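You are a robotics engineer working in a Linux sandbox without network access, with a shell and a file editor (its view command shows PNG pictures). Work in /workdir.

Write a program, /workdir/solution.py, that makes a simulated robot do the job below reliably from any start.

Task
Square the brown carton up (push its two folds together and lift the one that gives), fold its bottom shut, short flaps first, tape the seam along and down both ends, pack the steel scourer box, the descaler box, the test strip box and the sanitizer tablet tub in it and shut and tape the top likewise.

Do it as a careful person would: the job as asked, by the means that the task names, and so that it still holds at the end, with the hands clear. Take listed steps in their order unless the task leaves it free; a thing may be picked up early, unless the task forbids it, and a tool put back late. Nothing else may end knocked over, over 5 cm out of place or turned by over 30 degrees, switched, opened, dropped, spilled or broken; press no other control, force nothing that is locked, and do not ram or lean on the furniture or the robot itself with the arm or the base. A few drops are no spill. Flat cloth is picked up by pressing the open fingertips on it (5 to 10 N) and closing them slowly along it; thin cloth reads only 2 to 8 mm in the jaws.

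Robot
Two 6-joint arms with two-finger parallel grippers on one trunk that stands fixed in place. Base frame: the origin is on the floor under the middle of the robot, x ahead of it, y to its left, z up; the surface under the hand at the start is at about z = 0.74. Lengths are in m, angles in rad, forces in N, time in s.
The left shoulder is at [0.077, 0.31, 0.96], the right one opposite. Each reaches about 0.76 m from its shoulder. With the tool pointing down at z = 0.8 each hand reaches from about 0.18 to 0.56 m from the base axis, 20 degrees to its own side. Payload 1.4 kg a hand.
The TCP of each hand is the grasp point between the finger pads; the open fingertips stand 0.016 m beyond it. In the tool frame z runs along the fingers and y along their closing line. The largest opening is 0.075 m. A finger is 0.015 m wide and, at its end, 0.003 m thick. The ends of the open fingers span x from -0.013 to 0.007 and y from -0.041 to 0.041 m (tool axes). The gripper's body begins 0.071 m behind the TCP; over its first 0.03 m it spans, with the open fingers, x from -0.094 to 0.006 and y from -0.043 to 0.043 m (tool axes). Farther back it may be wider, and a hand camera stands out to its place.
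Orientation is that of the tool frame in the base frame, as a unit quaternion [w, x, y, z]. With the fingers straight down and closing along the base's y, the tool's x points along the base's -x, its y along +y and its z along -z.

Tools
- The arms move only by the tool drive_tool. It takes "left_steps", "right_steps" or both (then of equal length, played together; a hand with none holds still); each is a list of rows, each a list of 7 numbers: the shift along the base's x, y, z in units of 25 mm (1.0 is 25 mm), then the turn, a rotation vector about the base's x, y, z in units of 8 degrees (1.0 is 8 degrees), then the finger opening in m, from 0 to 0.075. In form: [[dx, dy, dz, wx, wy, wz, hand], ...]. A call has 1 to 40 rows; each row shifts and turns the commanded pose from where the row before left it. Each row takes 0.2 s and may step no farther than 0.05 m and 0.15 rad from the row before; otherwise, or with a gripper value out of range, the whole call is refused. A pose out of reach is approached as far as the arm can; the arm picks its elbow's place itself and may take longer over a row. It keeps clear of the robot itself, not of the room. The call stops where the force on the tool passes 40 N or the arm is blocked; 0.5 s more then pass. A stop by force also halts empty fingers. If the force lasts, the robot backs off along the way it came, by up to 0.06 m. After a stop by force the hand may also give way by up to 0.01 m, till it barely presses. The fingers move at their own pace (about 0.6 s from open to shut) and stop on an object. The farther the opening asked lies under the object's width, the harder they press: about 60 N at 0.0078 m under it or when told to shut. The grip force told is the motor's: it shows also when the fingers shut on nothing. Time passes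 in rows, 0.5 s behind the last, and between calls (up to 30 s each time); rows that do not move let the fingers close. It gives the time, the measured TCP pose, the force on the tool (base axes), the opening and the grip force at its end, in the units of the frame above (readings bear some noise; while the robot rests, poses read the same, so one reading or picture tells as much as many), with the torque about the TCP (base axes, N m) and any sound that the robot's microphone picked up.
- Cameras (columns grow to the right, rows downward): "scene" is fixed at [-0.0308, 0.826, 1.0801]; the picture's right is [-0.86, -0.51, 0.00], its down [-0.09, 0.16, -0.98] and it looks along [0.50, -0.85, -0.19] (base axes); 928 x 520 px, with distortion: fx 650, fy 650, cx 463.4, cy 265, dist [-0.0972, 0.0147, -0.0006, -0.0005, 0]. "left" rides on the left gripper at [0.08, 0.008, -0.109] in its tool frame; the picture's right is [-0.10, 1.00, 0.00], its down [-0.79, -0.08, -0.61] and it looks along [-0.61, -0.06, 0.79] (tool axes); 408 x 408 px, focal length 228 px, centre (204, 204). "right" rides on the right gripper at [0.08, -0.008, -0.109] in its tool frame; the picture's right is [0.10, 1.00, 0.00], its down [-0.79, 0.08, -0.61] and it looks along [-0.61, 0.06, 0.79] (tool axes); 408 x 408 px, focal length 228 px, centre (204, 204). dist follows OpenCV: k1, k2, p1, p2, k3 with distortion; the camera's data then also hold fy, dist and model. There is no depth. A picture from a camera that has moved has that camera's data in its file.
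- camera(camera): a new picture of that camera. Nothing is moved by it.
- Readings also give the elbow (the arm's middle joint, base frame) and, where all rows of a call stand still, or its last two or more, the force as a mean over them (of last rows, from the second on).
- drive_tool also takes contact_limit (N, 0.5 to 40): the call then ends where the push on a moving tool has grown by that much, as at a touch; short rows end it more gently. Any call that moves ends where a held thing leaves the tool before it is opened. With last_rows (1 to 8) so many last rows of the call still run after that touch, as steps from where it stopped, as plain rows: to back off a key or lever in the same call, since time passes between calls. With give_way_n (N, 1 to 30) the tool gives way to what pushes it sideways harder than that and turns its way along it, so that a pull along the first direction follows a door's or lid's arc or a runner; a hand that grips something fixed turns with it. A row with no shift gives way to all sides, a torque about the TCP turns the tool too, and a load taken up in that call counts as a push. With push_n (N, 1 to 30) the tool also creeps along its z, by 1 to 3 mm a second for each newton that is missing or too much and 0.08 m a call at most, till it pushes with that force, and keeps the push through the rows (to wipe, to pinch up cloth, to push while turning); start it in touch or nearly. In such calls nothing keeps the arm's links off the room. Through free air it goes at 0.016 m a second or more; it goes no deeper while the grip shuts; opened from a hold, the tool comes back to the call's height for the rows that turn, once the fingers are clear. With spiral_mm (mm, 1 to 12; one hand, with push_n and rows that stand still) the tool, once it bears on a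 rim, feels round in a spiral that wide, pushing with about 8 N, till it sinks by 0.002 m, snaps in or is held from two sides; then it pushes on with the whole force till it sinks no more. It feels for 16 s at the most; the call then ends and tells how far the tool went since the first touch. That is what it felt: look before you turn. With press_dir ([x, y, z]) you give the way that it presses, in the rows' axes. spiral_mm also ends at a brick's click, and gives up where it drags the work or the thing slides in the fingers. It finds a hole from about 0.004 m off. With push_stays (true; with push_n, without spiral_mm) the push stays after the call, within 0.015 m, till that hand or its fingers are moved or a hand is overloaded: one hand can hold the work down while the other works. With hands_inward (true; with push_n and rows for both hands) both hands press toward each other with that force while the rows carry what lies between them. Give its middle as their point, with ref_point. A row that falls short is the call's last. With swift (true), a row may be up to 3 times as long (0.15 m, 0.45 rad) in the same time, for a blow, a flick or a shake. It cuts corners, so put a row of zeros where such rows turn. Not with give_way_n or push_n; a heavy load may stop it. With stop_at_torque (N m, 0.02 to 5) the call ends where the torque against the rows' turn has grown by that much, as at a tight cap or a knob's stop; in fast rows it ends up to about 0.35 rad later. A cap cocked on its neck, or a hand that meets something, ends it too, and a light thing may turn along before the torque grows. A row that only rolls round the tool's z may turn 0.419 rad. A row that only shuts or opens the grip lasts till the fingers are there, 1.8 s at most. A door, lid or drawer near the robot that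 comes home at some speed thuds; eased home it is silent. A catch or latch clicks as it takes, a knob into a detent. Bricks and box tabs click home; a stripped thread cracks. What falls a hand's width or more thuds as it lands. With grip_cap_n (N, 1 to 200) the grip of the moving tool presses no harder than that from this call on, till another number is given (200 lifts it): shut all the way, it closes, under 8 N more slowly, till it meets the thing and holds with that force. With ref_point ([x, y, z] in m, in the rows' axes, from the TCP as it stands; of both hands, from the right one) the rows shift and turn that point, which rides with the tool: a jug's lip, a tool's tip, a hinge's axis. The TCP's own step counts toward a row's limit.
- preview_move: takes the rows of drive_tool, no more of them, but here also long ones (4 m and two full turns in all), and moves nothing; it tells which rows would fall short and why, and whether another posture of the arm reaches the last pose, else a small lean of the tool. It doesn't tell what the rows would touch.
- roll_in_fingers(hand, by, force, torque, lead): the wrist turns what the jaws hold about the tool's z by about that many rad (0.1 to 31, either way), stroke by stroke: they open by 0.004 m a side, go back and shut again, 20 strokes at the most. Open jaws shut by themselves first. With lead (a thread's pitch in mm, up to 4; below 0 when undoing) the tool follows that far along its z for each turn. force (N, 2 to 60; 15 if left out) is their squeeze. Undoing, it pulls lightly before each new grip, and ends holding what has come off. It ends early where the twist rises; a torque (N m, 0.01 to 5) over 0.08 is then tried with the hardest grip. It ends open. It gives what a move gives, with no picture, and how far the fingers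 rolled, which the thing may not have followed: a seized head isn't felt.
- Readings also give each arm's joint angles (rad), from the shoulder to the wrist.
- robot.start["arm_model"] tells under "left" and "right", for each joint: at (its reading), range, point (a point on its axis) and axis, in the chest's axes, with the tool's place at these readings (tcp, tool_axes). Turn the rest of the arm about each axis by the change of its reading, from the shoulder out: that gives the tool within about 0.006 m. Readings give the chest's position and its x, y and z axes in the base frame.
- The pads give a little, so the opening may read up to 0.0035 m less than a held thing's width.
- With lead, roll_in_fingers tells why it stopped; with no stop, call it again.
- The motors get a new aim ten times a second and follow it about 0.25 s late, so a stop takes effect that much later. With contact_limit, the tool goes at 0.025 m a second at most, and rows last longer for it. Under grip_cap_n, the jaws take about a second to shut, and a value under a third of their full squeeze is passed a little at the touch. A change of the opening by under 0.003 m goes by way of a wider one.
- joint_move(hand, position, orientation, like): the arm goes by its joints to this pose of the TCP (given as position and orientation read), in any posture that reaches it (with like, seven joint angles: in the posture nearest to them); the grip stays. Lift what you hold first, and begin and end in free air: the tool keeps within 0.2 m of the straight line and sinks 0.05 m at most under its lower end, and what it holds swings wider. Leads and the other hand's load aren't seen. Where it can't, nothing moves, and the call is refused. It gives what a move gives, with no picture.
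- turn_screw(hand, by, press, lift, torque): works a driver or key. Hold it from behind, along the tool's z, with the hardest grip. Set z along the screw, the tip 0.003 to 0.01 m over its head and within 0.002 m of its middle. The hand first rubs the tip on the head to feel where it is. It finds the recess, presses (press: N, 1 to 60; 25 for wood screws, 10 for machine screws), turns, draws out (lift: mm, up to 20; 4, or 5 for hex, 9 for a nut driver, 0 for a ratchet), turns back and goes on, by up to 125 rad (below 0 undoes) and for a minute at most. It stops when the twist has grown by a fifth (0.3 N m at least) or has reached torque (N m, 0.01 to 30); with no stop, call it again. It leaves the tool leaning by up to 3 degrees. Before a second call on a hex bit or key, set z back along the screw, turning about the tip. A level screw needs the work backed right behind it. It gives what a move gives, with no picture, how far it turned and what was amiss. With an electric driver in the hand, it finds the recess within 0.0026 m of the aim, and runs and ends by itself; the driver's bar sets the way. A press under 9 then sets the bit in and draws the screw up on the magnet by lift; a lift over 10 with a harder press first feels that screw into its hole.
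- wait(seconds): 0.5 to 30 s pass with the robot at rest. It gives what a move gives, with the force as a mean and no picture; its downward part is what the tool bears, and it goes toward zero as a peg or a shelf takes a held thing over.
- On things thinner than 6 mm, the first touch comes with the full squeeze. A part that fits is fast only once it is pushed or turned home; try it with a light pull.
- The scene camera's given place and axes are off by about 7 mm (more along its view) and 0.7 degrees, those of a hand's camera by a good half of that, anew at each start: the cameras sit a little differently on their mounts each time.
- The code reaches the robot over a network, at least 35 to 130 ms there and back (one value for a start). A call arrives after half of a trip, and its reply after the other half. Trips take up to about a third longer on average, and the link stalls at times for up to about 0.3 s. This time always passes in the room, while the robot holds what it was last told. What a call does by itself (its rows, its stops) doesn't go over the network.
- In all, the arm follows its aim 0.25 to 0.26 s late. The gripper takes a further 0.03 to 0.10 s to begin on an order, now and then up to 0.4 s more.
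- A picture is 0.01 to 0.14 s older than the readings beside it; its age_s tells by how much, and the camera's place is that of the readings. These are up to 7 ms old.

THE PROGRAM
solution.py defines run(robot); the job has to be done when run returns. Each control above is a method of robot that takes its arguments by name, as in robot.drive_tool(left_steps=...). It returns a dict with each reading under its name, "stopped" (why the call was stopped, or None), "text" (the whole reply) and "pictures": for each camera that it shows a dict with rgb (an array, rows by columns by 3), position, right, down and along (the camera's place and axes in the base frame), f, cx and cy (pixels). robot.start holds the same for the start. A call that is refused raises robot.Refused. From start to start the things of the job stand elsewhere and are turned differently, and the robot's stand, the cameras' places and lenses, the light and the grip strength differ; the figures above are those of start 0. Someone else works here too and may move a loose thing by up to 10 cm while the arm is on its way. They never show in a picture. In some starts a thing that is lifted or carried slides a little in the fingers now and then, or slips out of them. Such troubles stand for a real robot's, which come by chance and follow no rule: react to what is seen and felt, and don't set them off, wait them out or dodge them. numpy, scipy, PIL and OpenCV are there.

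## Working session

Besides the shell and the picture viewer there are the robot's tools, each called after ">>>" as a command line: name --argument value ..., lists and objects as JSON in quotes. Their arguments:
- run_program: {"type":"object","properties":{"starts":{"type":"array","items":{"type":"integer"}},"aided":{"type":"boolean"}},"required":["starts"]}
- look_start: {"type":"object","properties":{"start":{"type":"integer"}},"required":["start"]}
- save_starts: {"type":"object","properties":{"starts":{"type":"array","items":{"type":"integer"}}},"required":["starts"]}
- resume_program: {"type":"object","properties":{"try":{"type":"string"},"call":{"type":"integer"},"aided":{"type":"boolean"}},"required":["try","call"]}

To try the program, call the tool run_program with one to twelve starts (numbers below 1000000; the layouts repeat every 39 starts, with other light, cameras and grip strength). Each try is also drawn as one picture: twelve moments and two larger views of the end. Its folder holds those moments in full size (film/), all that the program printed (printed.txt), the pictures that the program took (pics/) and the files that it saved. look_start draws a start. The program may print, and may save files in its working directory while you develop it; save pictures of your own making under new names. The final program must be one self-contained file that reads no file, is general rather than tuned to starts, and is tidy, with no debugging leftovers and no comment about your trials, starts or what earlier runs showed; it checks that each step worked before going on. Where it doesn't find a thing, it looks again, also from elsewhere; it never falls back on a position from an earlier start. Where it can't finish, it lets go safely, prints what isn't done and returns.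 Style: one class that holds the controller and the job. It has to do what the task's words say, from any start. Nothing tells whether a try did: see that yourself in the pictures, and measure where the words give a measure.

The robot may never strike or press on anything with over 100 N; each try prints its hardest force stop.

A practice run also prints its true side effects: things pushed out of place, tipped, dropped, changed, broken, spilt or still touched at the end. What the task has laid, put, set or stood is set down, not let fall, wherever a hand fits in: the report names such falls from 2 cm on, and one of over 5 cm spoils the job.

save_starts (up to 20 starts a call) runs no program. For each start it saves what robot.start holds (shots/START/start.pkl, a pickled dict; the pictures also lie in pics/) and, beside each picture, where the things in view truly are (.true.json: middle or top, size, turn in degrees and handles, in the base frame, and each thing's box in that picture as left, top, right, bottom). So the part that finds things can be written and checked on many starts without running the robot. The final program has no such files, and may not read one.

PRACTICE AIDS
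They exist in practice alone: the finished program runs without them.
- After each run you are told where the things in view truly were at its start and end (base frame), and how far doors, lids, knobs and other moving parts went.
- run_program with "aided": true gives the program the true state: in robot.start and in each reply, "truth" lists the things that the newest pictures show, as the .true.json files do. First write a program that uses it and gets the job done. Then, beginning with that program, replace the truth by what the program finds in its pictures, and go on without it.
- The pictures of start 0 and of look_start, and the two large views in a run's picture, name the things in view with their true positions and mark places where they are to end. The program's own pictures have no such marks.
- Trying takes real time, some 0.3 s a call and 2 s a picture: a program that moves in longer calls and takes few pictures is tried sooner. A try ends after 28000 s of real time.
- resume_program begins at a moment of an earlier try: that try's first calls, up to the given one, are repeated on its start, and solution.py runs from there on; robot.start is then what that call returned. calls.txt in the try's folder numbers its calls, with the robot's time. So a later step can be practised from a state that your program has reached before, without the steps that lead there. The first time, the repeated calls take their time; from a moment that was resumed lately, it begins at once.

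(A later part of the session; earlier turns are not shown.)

```bash
cd /workdir; cat src/c_see.py src/f_pack.py
```

```text
    # ------------------------------------------------------------------ cameras and calibration

    def look(self, hand):
        """A picture of a hand's camera, with its colours balanced on the grey gripper."""
        view = dict(self.robot.camera(camera=hand)['pictures'][hand], hand=hand, joints=self.read_joints(hand), open=self.opening[hand] == OPEN)
        p, R, _ = forward(hand, view['joints'])
        view['mount'] = R.T @ (view['position'] - p), R.T @ np.c_[view['right'], view['down'], view['along']]
        view['other arm'] = self.balls(other(hand), self.read_joints(other(hand))[None], [self.opening[other(hand)]])
        return self.placed(view)

    def placed(self, view):
        """The view with the camera's place in the room, and with a mask of what the robot itself hides."""
        grey = np.median(view['rgb'][310:400, 120:290], (0, 1)) + 1
        rgb = view['rgb'] / (grey / grey[1]) ** 0.6
        view['chroma'] = rgb @ np.exp(2j * np.pi / 3 * np.arange(3)) / (rgb.mean(2) + 25)
        view['eye'] = position, axes = self.eye(view)
        hand = np.int32(HAND_OUTLINE if view['hand'] == 'right' else HAND_OUTLINE * [-1, 1] + [407, 0])
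        hidden = cv2.fillPoly(np.zeros(view['rgb'].shape[:2], np.uint8), [hand if view['open'] else cv2.convexHull(hand)], 1)
        (_, right, _), (front, left, top) = PLATFORM[0, [0, 7]]
        x, y, _ = np.moveaxis(on_plane(view, np.dstack(np.indices(hidden.shape)[::-1]), top), 2, 0)
        hidden[(x < front + 0.01) & (y > right) & (y < left)] = 1
        (centres,), radii, _ = view['other arm']
        for pixel, radius, depth in zip(project(view, centres), radii, (centres - position) @ axes[:, 2]):
            if depth > 0.1:
                cv2.circle(hidden, np.int32(pixel).tolist(), int(view['f'] * radius / depth), 1, -1)
        view['hidden'] = cv2.dilate(hidden, np.ones((9, 9), np.uint8))
        return view

    def look_at(self, target, **angles):
        """Bring cameras to about this distance, dip, swing and roll, with the target in the free part of their pictures."""
        def plan(*x):
            return {hand: [dict(p=target, R=pointing(self.outward(hand, target), *lean) @ ry(rad(15)), w=OPEN, spare=0.04,
                                at=CAMERA + distance * ry(rad(-15))[:, 2])] for hand, (distance, *lean) in zip(angles, np.reshape(x, (-1, 4)))}

        paths = self.planned(plan, np.ravel([*angles.values()]), [0.04, 10, 12, 25] * len(angles))
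        self.travel(**{hand: path[0] for hand, path in paths.items()})
        return [self.look(hand) for hand in angles]

    def mounted(self, view, errors):
        place, axes = view['mount']
        return place + axes @ errors[9:12], axes @ turn(errors[12:15])

    def eye(self, view, errors=None):
        errors = self.errors[view['hand']] if errors is None else errors
        p, R = self.place(view['hand'], view['joints'], errors=errors)
        place, axes = self.mounted(view, errors)
        return p + R @ place, R @ axes

    def sight_flat(self, view, flat):
        """The camera's pose as the flat carton's outline gives it, if the carton lies at `flat`, with the weight of that."""
        position, axes = view['eye']
        pieces = flat_carton(*flat)

        def scene(x):
            return pieces, [(position + x[:3], turn(x[3:]) @ axes)]

        x, spread, in_view, matched = fit_outline([view], 'card', scene, np.zeros(6), np.repeat([0.012, 0.05], 3), (14, 8, 4, 3))
        if matched < max(35, 0.6 * in_view):
            return None
        spread = spread / 2 + np.diag(np.repeat([0.0007, 0.002], 3) ** 2)
        return view, flat, scene(x)[1][0], np.linalg.cholesky(np.linalg.inv(spread)).T

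    def adjust(self, sightings, fingertips, flat):
        """Fit both arms' errors and the flat carton's pose to all sightings of it and of the fingertips."""
        leeway = np.r_[np.tile(np.r_[[0.012] * 3, [0.04] * 3, [0.03] * 3, 0.004, 0.004, 0.006, [0.007] * 3], 2), 0.1, 0.1, 0.3]
        prior = np.r_[np.zeros(30), flat]

        def misfit(x):
            errors, parts = dict(zip(SIDE, x[:30].reshape(2, 15))), []
            for view, then, (position, axes), weight in sightings:
                back = rz(then[2] - x[32])
                p, R = self.eye(view, errors[view['hand']])
                p = back @ (p - [x[30], x[31], 0]) + [then[0], then[1], 0]
                parts.append(weight @ np.r_[p - position, turn_vector(back @ R @ axes.T)])
            for view, pixels in fingertips:
                points = TIP_POINTS * [1, -SIDE[view['hand']], 1]
                parts.append((project(view, points, self.mounted(view, errors[view['hand']])) - pixels).ravel() / 0.8)
            for hand, joints in self.first_joints.items():
                parts.append((self.place(hand, joints, errors=errors[hand])[0] - forward(hand, joints)[0]) / [0.004, 0.004, 0.003])
            return np.concatenate([*parts, (x - prior) / leeway])

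        fit = least_squares(misfit, np.r_[self.errors['left'], self.errors['right'], flat], x_scale=leeway, loss='soft_l1', f_scale=2)
        self.errors = dict(zip(SIDE, fit.x[:30].reshape(2, 15)))
        return fit.x[30:], np.linalg.norm(fit.fun[:6 * len(sightings)].reshape(-1, 6), axis=1)

    def calibrate(self, views, flat):
        """Find the arms' errors from these views of the flat carton, and tell where it lies."""
        fingertips = [(view, pixels) for view in views if (pixels := find_fingertips(view)) is not None]
        guesses = [search([view], 'card', flat_carton, flat, 0.06, 0.01, flat[2] + rad(np.arange(-12, 13, 4)))[1] for view in views]
        for _ in range(2):
            sightings = [sighting for sighting in map(self.sight_flat, views, guesses) if sighting]
            while True:
                if min(sum(view['hand'] == hand for view, *_ in sightings) for hand in SIDE) < 3:
                    raise Failed('the flat carton cannot be made out')
                flat, misfits = self.adjust(sightings, fingertips, flat)
                if misfits.max() < 9:
                    break
                del sightings[misfits.argmax()]
            views, guesses = [self.placed(view) for view in views], [flat] * len(views)
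        return flat

    # ------------------------------------------------------------------ finding things

    def survey(self):
        """Calibrate both arms on the flat carton, and find the table's edge, the leaflet, the gun and the items."""
        self.obstacles['unseen'] = [block([0.5, 0, TABLE], [1, 2, 0.12])]
        self.park(*SIDE)
        flat, views = WORK_SPOT, []
        for hand, angles in SURVEY.items():
            for angle in angles:
                views += self.look_at(np.r_[flat[:2], TABLE], **{hand: angle})
                if len(views) in (1, len(angles)):
                    _, flat = search(views, 'card', flat_carton, WORK_SPOT + 0.04, 0.24, 0.02, rad(np.arange(-135, -35, 6)))
            if hand == 'right':
                self.park(hand)
        x, y, yaw = self.calibrate(views, flat)
        self.note_carton(x=x, y=y, yaw=yaw, roll=-np.pi / 2, corner=rad(2), bottom=np.zeros(4), top=np.zeros(4))
        self.make_out_table(views)
        self.find_gun(np.array([x + 0.05, y - 0.27, 0]), views[:len(SURVEY['right'])])
        self.find_items(ITEMS, views)
        self.park('left')
        del self.obstacles['unseen']

    def make_out_table(self, views):
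        """Find where the floor shows in front of the table, and the white leaflet behind the carton."""
        grid = np.stack(np.meshgrid(np.arange(0.15, 0.55, 0.005), np.arange(-0.35, 0.1, 0.01), [TABLE], indexing='ij'), -1)[:, :, 0]
        ending = np.zeros(len(grid) - 3)
        for view in views:
            pixels, shown = in_sight(view, grid)
            floor = sample(tint(view, 'floor'), pixels) > 0.6
            ending += (floor[:-3] & ~floor[3:] & shown[:-3] & shown[3:]).sum(1)
            card = view['rgb'][(tint(view, 'card') > 0.6) & (view['hidden'] == 0)]
            view['paper'] = np.clip((view['rgb'].min(2) / np.median(card.mean(1)) - 1.2) / 0.35, 0, 1.2) if len(card) else 0.0 * view['hidden']
        self.edge = grid[ending.argmax() + 2, 0, 0] if ending.max() > 20 else PLATFORM[..., 0].max()
        _, guess = search(views, 'paper', leaflet, np.array([0.68, self.carton['y']]), 0.15, 0.015, rad(np.arange(-115, -64, 5)))
        self.obstacles['leaflet'] = leaflet(*fit_shape(views, 'paper', leaflet, guess, (0.02, 0.02, 0.1))[0])

    def make_out_gun(self, views, near):
        """Note the gun if these views show it about there; tells whether they do."""
        _, guess = search(views, 'gun', gun_reds, near, 0.14, 0.01, near[2] + rad(np.arange(-36, 37, 6)))
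        pose, matched, share = fit_shape(views, 'gun', gun_reds, guess, (0.02, 0.02, 0.2))
        found = matched >= 40 and share > 0.5 and any(in_sight(view, gun_reds(*pose)[1])[1].mean() > 0.3 for view in views)
        if found:
            self.note_gun(pose)
        return found

    def find_gun(self, near, views=()):
        """Find the gun about there, from more and more places if need be."""
        if views and self.make_out_gun(views, near):
            return
        for angle, turned in (((0.36, 65, 0, -70), 0), ((0.36, 65, 0, 70), 70), ((0.42, 50, 0, 0), -70)):
            with contextlib.suppress(Failed):
                views = self.look_at(np.r_[near[:2], TABLE], right=angle)
                if self.make_out_gun(views, near) or self.make_out_gun(views, near + [0, 0, rad(turned)]):
                    return
        raise Failed('the tape gun cannot be found')

    def make_out_item(self, views, name, beyond=0):
        """Note the item where these views show it best, if that is `beyond` its noted place; tells whether they show it."""
        length, width, height = ITEMS[name]
        noted, finds = self.items.get(name), []
        lying = [((length, width, height), 1)] + [((length, height, width), 0.7)] * (length > width and noted is not None)
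        for view in views:
            for p, pixel in patches(view, name):
                moved = np.linalg.norm((p - noted[0])[:2]) if noted else np.inf
                if gaps(p[None], gun_slabs(*self.gun)) < 0.03 or beyond and moved > 0.15:
                    continue
                for size, trust in lying:
                    shape = functools.partial(item_pieces, size)
                    _, guess = search([view], name, shape, p, 0.03, 0.005, rad(np.arange(0, 180 if length > width else 1, 15)))
                    pose, matched, share = fit_shape([view], name, shape, guess, (0.02, 0.02, 0.3), np.array([5, 3, 2]) * max(1, 0.001 / pixel), sway=1)
                    whole = in_sight(view, shape(*pose)[0])[1].mean()
                    if matched >= 8 and share > 0.65 and whole > (0.45 if moved < 0.04 else 0.8):
                        finds.append((trust * whole * share ** 2 / pixel / (1 + (moved > 0.15)), pose, size))
        if finds:
            _, (x, y, yaw), size = max(finds, key=lambda find: find[0])
            if not beyond or np.linalg.norm(noted[0][:2] - [x, y]) > beyond:
                self.note_item(name, np.array([x, y, TABLE]), yaw, size)
        return bool(finds)

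    def find_items(self, names, views=()):
        """Find these items, from more and more places if need be."""
        missing = [name for name in names if not self.make_out_item(views, name)]
        beside = self.carton_axes()[0][1] + 0.28
        for hand, x, y, angle in (('left', 0.54, beside, (0.36, 60, 0, -70)), ('left', 0.28, beside, (0.33, 75, -10, 0)),
                                  ('left', 0.45, beside + 0.1, (0.42, 65, 0, 40)), ('right', 0.45, beside - 0.3, (0.42, 60, 0, 0))):
            if missing:
                with contextlib.suppress(Failed):
                    self.park(other(hand))
                    views = self.look_at(np.array([x, y, TABLE]), **{hand: angle})
                    seen = [name for name in self.unpacked if self.make_out_item(views, name, beyond=0.02 * (name not in missing))]
                    missing = [name for name in missing if name not in seen]
        if missing:
            raise Failed(f'the {missing[0]} cannot be found')

    def make_out_carton(self, views, otherwise):
        """Note the carton's pose and folds as these views show them; tells whether they do.

        `otherwise` holds the ways in which it may differ from what is believed of it.
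        """
        fits, limp = [], self.squared and self.carton['bottom'][1] < rad(45)
        for changes in ({}, *otherwise, *[dict(corner=rad(angle)) for angle in (65, 78, 102) if limp]):
            state = {**self.carton, **changes}
            for start in (state, search_carton(views, state)):
                fitted, score, _ = fit_carton(views, start, (16, 8, 4))
                fits.append((score - 200 * bool(changes), fitted))
        state, _, share = fit_carton(views, max(fits, key=lambda fit: fit[0])[1], (8, 5, 3), sway=1)
        self.info = 0, round(share, 2)
        if share < 0.6:
            return False
        self.note_carton(**state)
        return True

    def foldings(self, long, short):
        """The ways in which the long and the short upper flaps may stand at these angles."""
        return [{upper_end(self.carton): rad(angles)} for angles in itertools.product(long, short, long, short)]

    def find_carton(self, *otherwise):
        """Look at the carton with each free hand, and at what else shows."""
        hands, views = [hand for hand in SIDE if not len(self.held[hand])], []
        for angles in CARTON_VIEWS:
            with contextlib.suppress(Failed):
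                views += self.look_at(self.model().mean((0, 1)), **{hand: angles[hand] for hand in hands})
                if self.make_out_carton(views, otherwise):
                    for name in self.unpacked:
                        self.make_out_item(views, name, beyond=0.03)
                    return views
        raise Failed('the carton cannot be made out')

    def find_tape(self):
        """Look at the shut carton; tells which places of its seam are taped, from right to left. Without tape the flaps stand ajar."""
        views = self.find_carton(*self.foldings([52, 90], [90]))
        top, way = self.seam()
        taped = shows_tape(views, top + np.outer(np.linspace(-0.095, 0.095, 11), way), np.cross(UP, way))
        self.note_carton(**{upper_end(self.carton): pairs(90 if taped.sum() > 2 else 52, 90)})
        return taped

    def find_packed(self):
        """Look into the carton from above, and strike off the items that are in it."""
        middle, u, v = self.carton_axes()
        view, = self.look_at(np.r_[middle[:2], TABLE + 0.03], right=INSIDE_VIEW)
        for name in self.unpacked[:]:
            if any((np.abs((p - middle) @ np.c_[u, v]) < [END, FLANK]).all() for p, _ in patches(view, name)):
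                self.unpacked.remove(name)
                self.obstacles.pop(name, None)

    # ------------------------------------------------------------------ packing

    def note_item(self, name, p, yaw, size):
        self.items[name] = p, yaw, size
        self.obstacles[name] = [block(p + size[2] / 2 * UP, size, rz(yaw))]

    def gripping(self, name, p, yaw, tilt, shift, lean, lift, play):
        """The waypoint with the fingers about an item that stands there. The hand tilts toward its camera, along the item."""
        length, width, height = self.items[name][2]
        lift += max(height - 0.01, 0.02) + width / 2 * abs(rad(lean))
        return dict(p=p + shift * (length - width + 0.01) * heading(yaw) + lift * UP, w=min(OPEN, width + play),
                    R=rz(yaw) @ rx(rad(lean)) @ ry(-rad(tilt)) @ DOWN, spare=0.002, apart=True)

    def plan_carry(self, name, hand, setting_down, usual, spread, but):
        """The best way for this hand to take the item and go on as `setting_down` says, and its worst shortfall."""
        p, yaw, size = self.items[name]
        out = self.outward(hand, p)
        ways, leeway = ([np.arctan2(out[1], out[0])], 50) if size[0] == size[1] else ([yaw, yaw + np.pi], 6)
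        best = None, np.inf
        for way in (way for way in ways if heading(way) @ out > -0.6):
            def plan(tilt, shift, swing, lean, *rest):
                take = [dict(self.gripping(name, p, way + rad(swing), tilt, shift, lean, lift, 0.024), avoid=self.obstacles['carton']) for lift in (0.06, 0)]
                return {hand: take + setting_down(tilt, shift, *rest)}

            x, worst = self.choose(plan, [22, 0, 0, 0, *usual], [spread[0], 0.25, leeway, 4, *spread[1:]], but=[name, *but], tries=2)
            if worst < best[1]:
                best = plan(*x)[hand], worst
        return best

    def berth(self, name):
        middle, u, v = self.carton_axes()
        return np.r_[middle[:2], TABLE + 2 * BOARD] + BERTHS[name] @ np.array([u, v])

    def plan_stowing(self, name):
        """The right hand's way with the item from the table to its berth. Boxes at the ends are lowered clear of the wall and slid up to it."""
        middle, u, v = self.carton_axes()
        along = BERTHS[name][0]
        berth, yaw, inward = self.berth(name), self.carton['yaw'] + np.pi * (along < 0), -np.sign(along) * (abs(along) > 0.05) * u
        rim = HEIGHT + FLAP + BOARD
        walls = np.array([block(np.r_[middle[:2], TABLE + rim / 2] + (half + 0.03) * way, (0.06, 0.3, rim), np.c_[way, np.cross(UP, way), UP])
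                          for half, out in ((LENGTH / 2, u), (WIDTH / 2, v)) for way in (out, -out)])

        def setting_down(tilt, shift, lean_above, lean, steeper):
            stages = ((lean_above, rim + 0.015, 0.016), ((lean + lean_above) / 2, rim - 0.06, 0.016), (lean, 0.05, 0.012), (lean, 0.006, 0.012), (lean, 0, 0))
            return [dict(self.gripping(name, berth + gap * inward, yaw, tilt - steeper, shift, angle, lift, 0.008), avoid=walls) for angle, lift, gap in stages]

        return self.plan_carry(name, 'right', setting_down, [0, 0, 0], [12, 9, 9, 4], ['carton'])

    def plan_relay(self, name):
        """The left hand's way with the item to a free place from where the right hand can stow it."""
        p, yaw, size = self.items[name]
        spots = np.array([(x, y, TABLE + 0.03) for x in np.arange(max(self.edge, 0.25) + 0.04, 0.46, 0.02) for y in np.arange(-0.08, 0.13, 0.02)])
        room = gaps(spots, self.slabs(name, 'table')) - 0.05
        far = np.max([np.linalg.norm((spots - arm_base(hand))[:, :2], axis=1) for hand in SIDE], 0)
        order = [k for k in np.argsort(np.maximum(far, 0.43) - 3 * np.minimum(room, 0.035)) if room[k] > 0.01]
        best, least = None, 0.9
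        for k, way in itertools.product(order[:6:2], rad([-35, -70, 10])):
            spot = np.r_[spots[k, :2], TABLE]

            def setting_down(tilt, shift, lean, swing):
                return [self.gripping(name, spot, way + rad(swing), tilt, shift, lean, lift, 0.022) for lift in (0.06, 0.04, 0.02, 0)]

            path, worst = self.plan_carry(name, 'left', setting_down, [0, 0], [20, 3, 6], [])
            self.note_item(name, spot, way, size)
            worst = max(worst, self.plan_stowing(name)[1] if worst < least else 1)
            self.note_item(name, p, yaw, size)
            if worst < least:
                best, least = (path, spot, way), worst
            if least < 0.5:
                break
        return best

    def carry_item(self, name, hand, path):
        """Take the item and set it down along this path; tells whether it was still there to be taken."""
        over, at, *onward = path
        p, yaw, size = self.items[name]
        self.travel(**{hand: dict(over, w=OPEN)})
        if not self.make_out_item([self.look(hand)], name):
            raise Failed(f'the {name} is not where it was')
        now, turned, size_now = self.items[name]
        turned = ((turned - yaw + np.pi / 2) % np.pi - np.pi / 2) * (size[0] > size[1])
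        if size_now != size or np.linalg.norm(now - p) > 0.02 or abs(turned) > rad(10):
            return False
        over, at = (dict(to, p=now + rz(turned) @ (to['p'] - p), R=rz(turned) @ to['R']) for to in (over, at))
        self.move(0.012, **{hand: [dict(over, p=over['p'] - 0.015 * UP), at]})
        self.settle(hand, within=0.002, tries=2)
        self.move(rows=4, **{hand: dict(w=size[1] - 0.006)})
        if not -0.005 < self.reply[hand + '_width'] - size[1] < 0.006:
            self.move(rows=3, **{hand: at})
            raise Failed(f'the {name} is not in the fingers')
        corners = self.obstacles.pop(name)[0]
        overhang = max(0, PLATFORM[..., 0].max() + 0.02 - corners[:, 0].min())
        corners = (corners - at['p']) @ at['R']
        self.held[hand] = np.c_[corners + 0.3 * (corners.mean(0) - corners), np.full(8, 0.012)]
        try:
            self.move(0.015, **{hand: [dict(p=at['p'] + [overhang, 0, lift]) for lift in (0.003, 0.06)]})
            self.set_down(hand, onward)
        except Failed:
            if self.grips(hand):
                if np.linalg.norm((self.aimed(hand)[0] - onward[0]['p'])[:2]) < 0.05:
                    self.move(0.015, **{hand: dict(onward[0], w=self.opening[hand])})
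                self.set_down(hand, [dict(at, p=at['p'] + [overhang, 0, lift]) for lift in (0.06, 0.04, 0.02, 0)])
            raise
        return True

    def set_down(self, hand, path):
        """Lower what the hand holds along this path, let it go and come back."""
        holding = [dict(to, w=self.opening[hand]) for to in path]
        self.travel(**{hand: holding[0]})
        self.move(0.02, **{hand: holding[1:-2]})
        self.settle(hand, within=0.002, tries=2)
        self.move(0.008, **{hand: holding[-2:]})
        self.note('down', self.pose(hand)[0] - path[-1]['p'], self.reply[hand + '_width'])
        if not self.grips(hand) or self.pose(hand)[0][2] > path[-1]['p'][2] + 0.018:
            raise Failed('the item does not come down in its place')
        self.move(rows=3, **{hand: dict(w=path[-1]['w'])})
        self.unload(hand)
        self.move(0.02, **{hand: [dict(p=path[-1]['p'] + 0.03 * UP), *path[-3::-1]]})

    def draw_nearer(self, name):
        """Hook a left fingertip behind the nearer end of an item that is out of grasp, and draw it round."""
        p, yaw, (length, width, height) = self.items[name]
        out = self.outward('left', p)
        along, across = (way * np.copysign(1, way @ out) for way in (heading(yaw), heading(yaw + np.pi / 2)))
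        edge = p - 0.7 * (length - width) * along + width / 2 * across + (height - 0.014) * UP

        def plan(*lean):
            return dict(left=[dict(p=edge + pull * out + lift * UP, R=pointing(out, *lean), w=0, at=TIP)
                              for pull, lift in ((0.03, 0.045), (0.03, 0), (-0.05, 0), (-0.035, 0.06))])

        paths = self.planned(plan, [50, 0, 0], [8, 15, 45], but=[name])
        self.travel(left=paths['left'][0])
        self.follow(paths, 1, step=0.008)

    def pack_next(self):
        """Stow the next item if the right hand can take it, or else bring it into its reach."""
        name = self.unpacked[0]
        path, worst = self.plan_stowing(name)
        if worst < 0.9:
            if self.carry_item(name, 'right', path):
                self.find_carton()
                self.find_packed()
                if name in self.unpacked:
                    raise Failed(f'the {name} is not in the carton')
            return
        relay = self.plan_relay(name)
        self.park('right')
        if not relay:
            self.draw_nearer(name)
            self.find_items([name])
        elif self.carry_item(name, 'left', relay[0]):
            self.note_item(name, *relay[1:], self.items[name][2])
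        self.park('left')
```

```bash
cd /workdir; cat src/d_fold.py
```

```text
    # ------------------------------------------------------------------ the carton

    def model(self, **changes):
        return carton_model(**{**self.carton, **changes})

    def note_carton(self, **changes):
        """Keep the carton's state, and a block round it for the arms to keep clear of."""
        self.carton.update(changes)
        axes = rz(self.carton['yaw'])
        corners = self.model().reshape(-1, 3) @ axes
        self.obstacles['carton'] = [block(axes @ (corners.max(0) + corners.min(0)) / 2, np.ptp(corners, axis=0), axes)]

    def carton_axes(self):
        """The middle of the walls, the direction along the long walls to the right, and the one away from the robot."""
        return self.model()[::3].mean((0, 1)), heading(self.carton['yaw']), heading(self.carton['yaw'] + np.pi / 2)

    def carton_pose(self):
        return np.array([self.carton[key] for key in ('x', 'y', 'yaw')])

    def outward(self, hand, point):
        return unit((point - arm_base(hand)) * [1, 1, 0])

    def work_spot(self):
        return self.free_spot((0.26, 0.28), WORK_SPOT, np.array([0.04, 0.05, 0.15]))

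    def shift_ahead(self):
        """How far the flat carton is to go ahead: clear of the platform, and on to the work spot where nothing is in its way."""
        things, least = self.slabs('table', 'platform', 'carton'), max(0, PLATFORM[..., 0].max() + 0.02 - self.model()[..., 0].min())

        def room(shift):
            there = self.model() + [shift, 0, 0]
            return min(gaps(there.reshape(-1, 3), things).min(), gaps(things.reshape(-1, 3), there).min())

        shifts = np.arange(WORK_SPOT[0] - self.model()[0, :, 0].mean(), max(least, 0.01), -0.005)
        return next((shift for shift in shifts if room(shift) > min(0.015, room(0) - 0.002)), least)

    def plan_squaring(self, shift, flat):
        """A left fingertip stands against the left fold, and the outer right one takes the right fold round.

        It sits in the notch of that fold if the carton is flat, or else just under it.
        Before that the two move the carton ahead by `shift`. The left one is lifted for it: pushed along the table, it would jam.
        """
        middle, u, v = self.carton_axes()
        start = max(self.carton['corner'], rad(2))
        #        angle, whether shifted, most push along the rising wall, height on the left
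        stages = ((0, 0, 6, 0), (0, 0, 5, 0.004), (0, 1, 5, 0.004), (0, 1, 6, 0), *((angle, 1, 20, 0) for angle in (0, 7, 12, 22, 35, 50, 60)),
                  (68, 1, 7, 0.02), *((angle, 1, 7, 0.032) for angle in (78, 92, 103, 113, 123, 131)), *((angle, 1, 2, 0) for angle in (120, 107, 95)))
        pushes = (rad([7, 12, 22, 35, 50]), [19, 17, 13, 9, 7]) if flat else (rad([35, 55]), [4, 0])
        model = functools.cache(self.model)

        def plan(items, along, away, *lean):
            paths = dict(left=[], right=[])
            for angle, shifted, most, height in stages:
                t = max(rad(angle), start)
                fold = np.array([middle[0] + shifted * shift, middle[1], TABLE]) - (LENGTH + WIDTH * np.cos(start)) / 2 * u
                wall, way = np.cos(t) * u + np.sin(t) * UP, np.cos(t) * UP - np.sin(t) * u
                force = (0.6 + 1.5 * min(t, 1)) * min(1, most / 7) * way - min(most, np.interp(t, *pushes)) * wall
                x, y, _ = fold + (LENGTH * u + WIDTH * wall) / 2
                leans = (*blend(lean[:6], np.interp(angle, [60, 80], [0, 1])), *blend(lean[6:], min(t / rad(90), 1)), 20 if flat else 30)
                R = [np.c_[v, -u, UP] @ rz(rad(swing)) @ rx(rad(over)) @ ry(-rad(tilt)) @ DOWN for swing, tilt, over in np.reshape(leans, (2, 3))]
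                left = dict(p=fold + along * v + height * UP - 0.003 * u, R=R[0], w=0, at=TIP, avoid=np.r_[model(x=x, y=y, corner=t), items],
                            F=-0.9 * (force @ u) * u - 4 * (height == 0) * UP)
                if angle > 60:
                    left['p'] += height / np.tan(t) * u
                inset = 0.004 * (wall + u) if flat else 0.014 * wall + (BOARD + 0.008 * max(0, np.cos(t))) * way
                right = dict(p=fold + along * v + LENGTH * u + WIDTH * wall + 0.004 * UP - inset, R=R[1], w=OPEN, at=OUTER_TIP, F=force, avoid=items)
                if not paths['left']:
                    for hand, to, out in (('left', left, -0.006 * u), ('right', right, (0.024 if flat else 0.04) * u)):
                        paths[hand] = [dict(to, p=to['p'] + out + lift * UP, F=np.zeros(3)) for lift in (0.05, 0.003)]
                if angle > 92:
                    left.update(p=fold + away * v - 0.17 * u + 0.09 * UP, F=np.zeros(3))
                paths['left'].append(left)
                paths['right'].append(right)
            return paths

        for nudge in (0, 0.005, 0.012, 0.019):
            items = [block(p + size[2] / 2 * UP, size - nudge * np.array([2, 2, 0]), rz(yaw)) for p, yaw, size in self.items.values()]
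            with contextlib.suppress(Failed):
                return self.planned(functools.partial(plan, items), [0, -0.03, 0, 13, -31, 0, 18, -40] + [0, 5] * 2,
                                    [0.012, 0.03, 5, 22, 3, 15, 16, 8] + [8, 12] * 2, but=['carton', *ITEMS])
        raise Failed('there is no room for the fingers at the folds')

    def seat_fingertips(self, paths, k, u, height):
        """Push the folds lightly together as at waypoint k, and shift the paths to where they are felt; tells whether they are."""
        notch = np.r_[paths['right'][k]['p'][:2], height]
        self.move(0.005, right=dict(p=notch + 0.012 * u, at=OUTER_TIP))
        self.settle('right', within=0.0007)
        self.move(0.004, right=dict(p=notch - 0.008 * u, at=OUTER_TIP))
        self.move(left=dict(F=paths['left'][k]['F'] * [0.7, 0.7, 1], at=TIP), right=dict(F=-6 * u, at=OUTER_TIP))
        found = {hand: self.pose(hand, path[k]['at'])[0] - path[k]['p'] for hand, path in paths.items()}
        self.note('found', found['left'], found['right'], 'h', A(height, self.pose('right', OUTER_TIP)[0][2] - height))
        if (found['right'] - found['left']) @ u < -0.013:
            return False
        for hand, path in paths.items():
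            for to in path:
                to['p'] = to['p'] + found[hand]
        return True

    def press_open(self, paths, k):
        """Feel for the notch of the flat carton's right fold, and push the folds together until it gives."""
        _, u, _ = self.carton_axes()
        self.move(left=dict(F=-4 * UP, at=TIP))
        self.move(0.005, right=dict(p=np.r_[paths['right'][1]['p'][:2], TABLE - 0.006], at=OUTER_TIP))
        table = self.pose('right', OUTER_TIP)[0][2]
        for _ in range(5):
            if self.seat_fingertips(paths, k, u, table + self.notch_height):
                self.follow(paths, k + 1, 8, step=0.005)
                self.follow(paths, 8, 11, step=0.008)
                span = np.subtract(*[(read('right', OUTER_TIP)[0] - read('left', TIP)[0]) @ u for read in (self.pose, self.aimed)])
                self.note('span', A(span))
                if abs(span) < 0.012:
                    return
                self.follow({hand: path[9:4:-1] for hand, path in paths.items()}, step=0.01)
                k, self.notch_height = 5, self.notch_height + 0.0015 * np.sign(span)
            else:
                self.notch_height -= 0.002
            self.move(0.008, left=dict(F=-4 * UP, at=TIP), right=dict(p=paths['right'][k]['p'] + 0.015 * u, F=np.zeros(3), at=OUTER_TIP))
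        raise Failed('the fold does not give')

    def square_up(self):
        """Push the folds together, lift the one that gives and bend it well past square, since the card springs back."""
        middle, u, _ = self.carton_axes()
        flat = self.carton['corner'] < rad(7)
        shift = self.shift_ahead() if flat else 0
        paths = self.plan_squaring(shift, flat)
        self.approach(paths)
        self.follow(paths, 1, 2, step=0.008)
        if flat:
            self.press_open(paths, 2 if shift > 0.003 else 5)
        else:
            self.follow(paths, 5, 11, step=0.008)
        for k in range(11, 20):
            self.persist(paths, k, step=0.01)
        self.reply = self.robot.wait(seconds=8)
        self.follow(paths, 20)
        self.move(0.008, right=dict(p=paths['right'][-1]['p'] + 0.015 * u + 0.035 * UP, F=np.zeros(3), at=OUTER_TIP))
        x, y, _ = middle + [shift, 0, 0] - WIDTH * np.cos(self.carton['corner']) / 2 * u
        self.note_carton(x=x, y=y, corner=rad(90))

    def stand_up(self):
        """The left hand takes the lying carton by the upper one of its near flaps, and tips it over its far edge.

        It comes to the work spot from the right: dragged to the right, it would sag back toward flat.
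        """
        roll, first, last = self.carton['roll'], self.carton_pose(), self.work_spot()
        #        share of the way, tilt, lift, offset to the right
        stages = ((0, 0, 0, 0), (0.05, 12, 0, 0), (0.2, 25, 0, 0), (0.45, 40, 0.003, 0.015), (0.75, 55, 0.005, 0.035), (1, 70, 0.005, 0.05),
                  (1, 83, 0, 0), (1, 90, 0.003, 0), (1, 90, 0, 0))
        models = [self.model(x=x, y=y, yaw=yaw, roll=roll - rad(tilt)) + lift * UP + offset * heading(yaw)
                  for share, tilt, lift, offset in stages for x, y, yaw in [first + share * (last - first)]]

        def plan(along, swing, bend):
            path = []
            for (share, tilt, _, _), there in zip(stages, models):
                axes = rz(first[2] + share * (last - first)[2]) @ rx(-rad(tilt))
                hinge = there[::3].mean((0, 1)) + axes @ [along, -HEIGHT / 2, FLANK - BOARD / 2]
                flap = axes @ rx(-rad(bend) * (1 - tilt / 90))
                R = frame(flap @ heading(rad(90 - swing)), flap @ heading(rad(180 - swing)))
                path.append(dict(p=hinge - (FLAP - 0.016) * (flap if tilt else axes)[:, 1], R=R, w=0.065 if tilt else OPEN, avoid=there))
            return dict(left=[dict(path[0], p=path[0]['p'] - 0.04 * heading(first[2] + np.pi / 2)), *path, dict(path[-1], p=path[-1]['p'] + 0.045 * UP)])

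        self.park('right')
        paths = self.planned(plan, [-0.03, 42, 15], [0.025, 9, 6], but=['carton'])
        for to in paths['left'][2:-1]:
            to['w'] = 0
        self.approach(paths)
        self.follow(paths, 1, 2)
        if np.linalg.norm(self.pose('left')[0] - self.aimed('left')[0]) > 0.015:
            self.follow(paths, 0, 1)
            raise Failed('the fingers have run into the flap')
        try:
            self.move(rows=4, left=dict(w=0))
            if not self.grips('left'):
                raise Failed('the flap is not in the fingers')
            self.follow(paths, 2, 9, step=0.02)
            self.follow(paths, 9, 10, step=0.006)
        finally:
            self.move(rows=3, left=dict(w=0.05))
        self.follow(paths, 10)
        self.note_carton(x=last[0], y=last[1], yaw=last[2], roll=roll - np.pi / 2)

    def carry_carton(self, tipping):
        """Squeeze the end walls and slide the carton to the work spot, or lift it and turn its near side up on the way.

        Two left fingertips turn it, a right one is its bearing.
        """
        roll, first, last = self.carton['roll'], self.carton_pose(), self.work_spot()
        low, high = self.carton_axes()[0][2], TABLE + 0.185
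        down = self.model(roll=roll - np.pi / 2)[::3].mean((0, 1))[2]
        if tipping:
            last += 0.06 * heading(last[2] + np.pi / 2)
            way = ((low + 0.03, 0, 0), (high - 0.015, 0.1, 15), (high, 0.5, 45), (high - 0.005, 1, 75), (down + 0.02, 1, 90))
        else:
            low = down = max(low, TABLE + 0.085)
            way = [(low + 0.004, share, 0) for share in np.linspace(0, 1, 5)]
        #        height, share of the way, turn, gap, squeeze
        stages = ((low + 0.06, 0, 0, 0.04, 0), (low, 0, 0, 0.02, 0), (low, 0, 0, 0, 0), (low, 0, 0, 0, 8), *((*stage, 0, 8) for stage in way),
                  *((down, 1, 90 * tipping, *grip) for grip in ((0, 8), (0, 0), (0.025, 0))), (down + 0.04, 1, 75 * tipping, 0.05, 0))
        model = functools.cache(self.model)

        def plan(cone, start, *bearing):
            left, right = [], []
            for height, share, turned, gap, squeeze in stages:
                x, y, yaw = first + share * (last - first)
                u, v = heading(yaw), heading(yaw + np.pi / 2)
                p = np.array([x, y, height])
                lean = np.sin(rad(start - turned)) * v - np.cos(rad(start - turned)) * UP
                there = model(x=x, y=y, yaw=yaw, roll=roll - rad(turned))
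                there = there + (height - there[::3].mean((0, 1))[2]) * UP * (squeeze > 0) * tipping
                left.append(dict(p=p - (END + gap) * u, R=frame(np.cos(rad(cone)) * u + np.sin(rad(cone)) * lean, lean), w=0.06, at=TIP,
                                 F=squeeze * u, avoid=there))
                right.append(dict(p=p + (END + gap) * u, R=pointing(-u, *blend(bearing, turned / 90)), w=0, at=TIP, F=-squeeze * u, avoid=there))
            return dict(left=left, right=right)

        paths = self.planned(plan, [35, 50] + [35, -45, 0] * 2, [8, 25] + [15, 15, 30] * 2, but=['carton'])
        self.approach(paths)
        self.follow(paths, 1, 2)
        self.follow(paths, 2, 4, step=0.008)
        self.follow(paths, 4, 9, step=0.02)
        self.follow(paths, 9, 12, step=0.008)
        self.follow(paths, 12)
        self.note_carton(x=last[0], y=last[1], yaw=last[2], roll=roll - np.pi / 2 * tipping)

    def fold_short_flaps(self, furthest):
        """One hand each bends the short flaps in, well past level, so that they stay about level."""
        middle, u, v = self.carton_axes()
        end = upper_end(self.carton)
        #        angle, gap, push
        stages = ((0, 0.03, 0), (0, 0, 0), (20, 0, 2.5), (45, 0, 5), (75, 0, 4.5), (105, 0, 4.5), (furthest - 20, 0, 4), (furthest, 0, 4),
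                  (120, 0, 2), (90, 0, 0), (75, 0.03, 0), (70, 0.1, 0))
        models = [self.model(**{end: pairs(0, angle + 3)}) for angle, _, _ in stages]

        def plan(*lean):
            paths = {}
            for hand, ends in zip(SIDE, np.reshape(lean, (2, 6))):
                inward, paths[hand] = SIDE[hand] * u, []
                for (angle, gap, push), there in zip(stages, models):
                    flap, face = np.cos(rad(angle)) * UP + np.sin(rad(angle)) * inward, np.sin(rad(angle)) * UP - np.cos(rad(angle)) * inward
                    p = middle + (HEIGHT / 2 - 0.004) * UP - (END - BOARD / 2) * inward + 0.052 * flap + (BOARD / 2 + gap) * face
                    paths[hand].append(dict(p=p, R=pointing(inward, *blend(ends, angle / furthest)), w=0, at=TIP, F=-push * face, avoid=there))
            return paths

        paths = self.planned(plan, [35, 0, 0, 75, 0, 0] * 2, [25, 40, 60, 20, 40, 60] * 2, but=['carton'])
        self.approach(paths)
        self.follow(paths, 1, 8)
        self.reply = self.robot.wait(seconds=8)
        short = max(self.pose(hand, TIP)[0][2] - self.aimed(hand, TIP)[0][2] for hand in SIDE)
        self.follow(paths, 8)
        if short > 0.025:
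            raise Failed('a short flap does not go down')
        self.note_carton(**{end: pairs(0, 90)})

    def fold_long_flaps(self):
        """The left hand bends the far flap in, the right hand the near one, just opposite each other.

        If one flap is well ahead, it is folded first and the carton is held down by it, or the other hand would shove the carton along.
        """
        middle, u, v = self.carton_axes()
        end = upper_end(self.carton)
        far, near = np.roll(self.carton[end][::2], end == 'bottom')
        #        angle, gap, push
        stages = ((0, 0.025, 0), (0, 0, 0), (10, 0, 5), *((angle, 0, 5.5) for angle in (20, 30, 40, 50, 62, 75, 89)), (70, 0, 2), (53, 0, 0), (50, 0.035, 0))
        models = [self.model(**{end: pairs(angle + 3, 90)}) for angle, _, _ in stages]

        def plan(along, *lean):
            paths = {}
            for hand, ends in zip(SIDE, np.reshape(lean, (2, 6))):
                inward, paths[hand] = -SIDE[hand] * v, []
                for (angle, gap, push), there in zip(stages, models):
                    flap, face = np.cos(rad(angle)) * UP + np.sin(rad(angle)) * inward, np.sin(rad(angle)) * UP - np.cos(rad(angle)) * inward
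                    p = middle + HEIGHT / 2 * UP + along * u - (FLANK - BOARD / 2) * inward + 0.06 * flap + (BOARD / 2 + gap) * face
                    paths[hand].append(dict(p=p, R=pointing(SIDE[hand] * u, *blend(ends, angle / 90)), w=0, at=TIP, way=-face, avoid=there,
                                            F=-push * (face + 0.2 * min(1, (90 - angle) / 25) * flap)))
            return paths

        paths = self.planned(plan, [-0.02, 45, -50, 0, 50, -20, 0, 45, -60, 0, 50, -30, 0], [0.02] + [25, 40, 60, 20, 40, 60] * 2, but=['carton'])
        self.approach(paths)
        self.follow(paths, 1, 2)
        self.settle(*SIDE, within=0.003, tries=2)
        pushing = dict(paths)
        if abs(far - near) > rad(22):
            ahead = 'left' if far > near else 'right'
            self.move(**{ahead: [dict(to, F=to['F'] * 0.4) for to in pushing.pop(ahead)[2:10]] + [dict(F=-9 * UP, at=TIP)]})
        if not self.push(pushing, 2, 10):
            self.follow(paths, 1, 2)
            self.follow(paths, 0, 1)
            raise Failed('the long flaps catch on the short ones')
        self.reply = self.robot.wait(seconds=5)
        self.follow(paths, 10)
        self.note_carton(**{end: pairs(50, 90)})

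    def turn_round(self):
        """Turn the shut carton by half a turn on the table: two fingertips push it round at opposite corners."""
        left_to_turn = np.pi
        while left_to_turn > rad(6):
            middle, _, _ = self.carton_axes()
            yaw, height = self.carton['yaw'], self.obstacles['carton'][0][:, 2].max() - 0.022
            #           place of the fingertip on the carton, direction of its push
            contacts = [(rz(k * np.pi) @ place, rz(k * np.pi) @ way) for k in (0, 1)
                        for place, way in (([0.085, -FLANK, 0], [0, 1, 0]), ([END, 0.052, 0], [-1, 0, 0]))]
            facing = [(yaw + np.arctan2(-way[1], -way[0])) % (2 * np.pi) for _, way in contacts]
            place, way = contacts[np.argmin(facing)]
            stroke = min(left_to_turn, rad(127) - min(facing))
            shares = (0, 0, 0, 0.17, 0.33, 0.5, 0.67, 0.83, 1, 1, 1)
            offsets = ((0.02, 0.05), (0.02, 0), *[(0, 0)] * 7, (0.015, 0), (0.02, 0.05))
            models = [self.model(yaw=yaw + share * stroke) for share in shares]

            def plan(*lean):
                paths = {}
                for hand, ends in zip(SIDE, np.reshape(lean, (2, 6))):
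                    paths[hand] = []
                    for share, (gap, lift), there in zip(shares, offsets, models):
                        axes = SIDE[hand] * rz(yaw + share * stroke)
                        p = np.r_[middle[:2], height + lift] + axes @ (place - gap * way)
                        paths[hand].append(dict(p=p, R=pointing(self.outward(hand, p), *blend(ends, share)), w=0, at=TIP,
                                                F=0.7 * (gap == 0) * axes @ way, avoid=there))
                return paths

            paths = self.planned(plan, [60, 0, 0] * 4, [20, 40, 50] * 4, but=['carton'])
            self.approach(paths)
            self.follow(paths, 1)
            self.note_carton(yaw=yaw + stroke)
            self.find_carton()
            left_to_turn -= self.carton['yaw'] - yaw
        self.note_carton(yaw=self.carton['yaw'] - np.pi)
```

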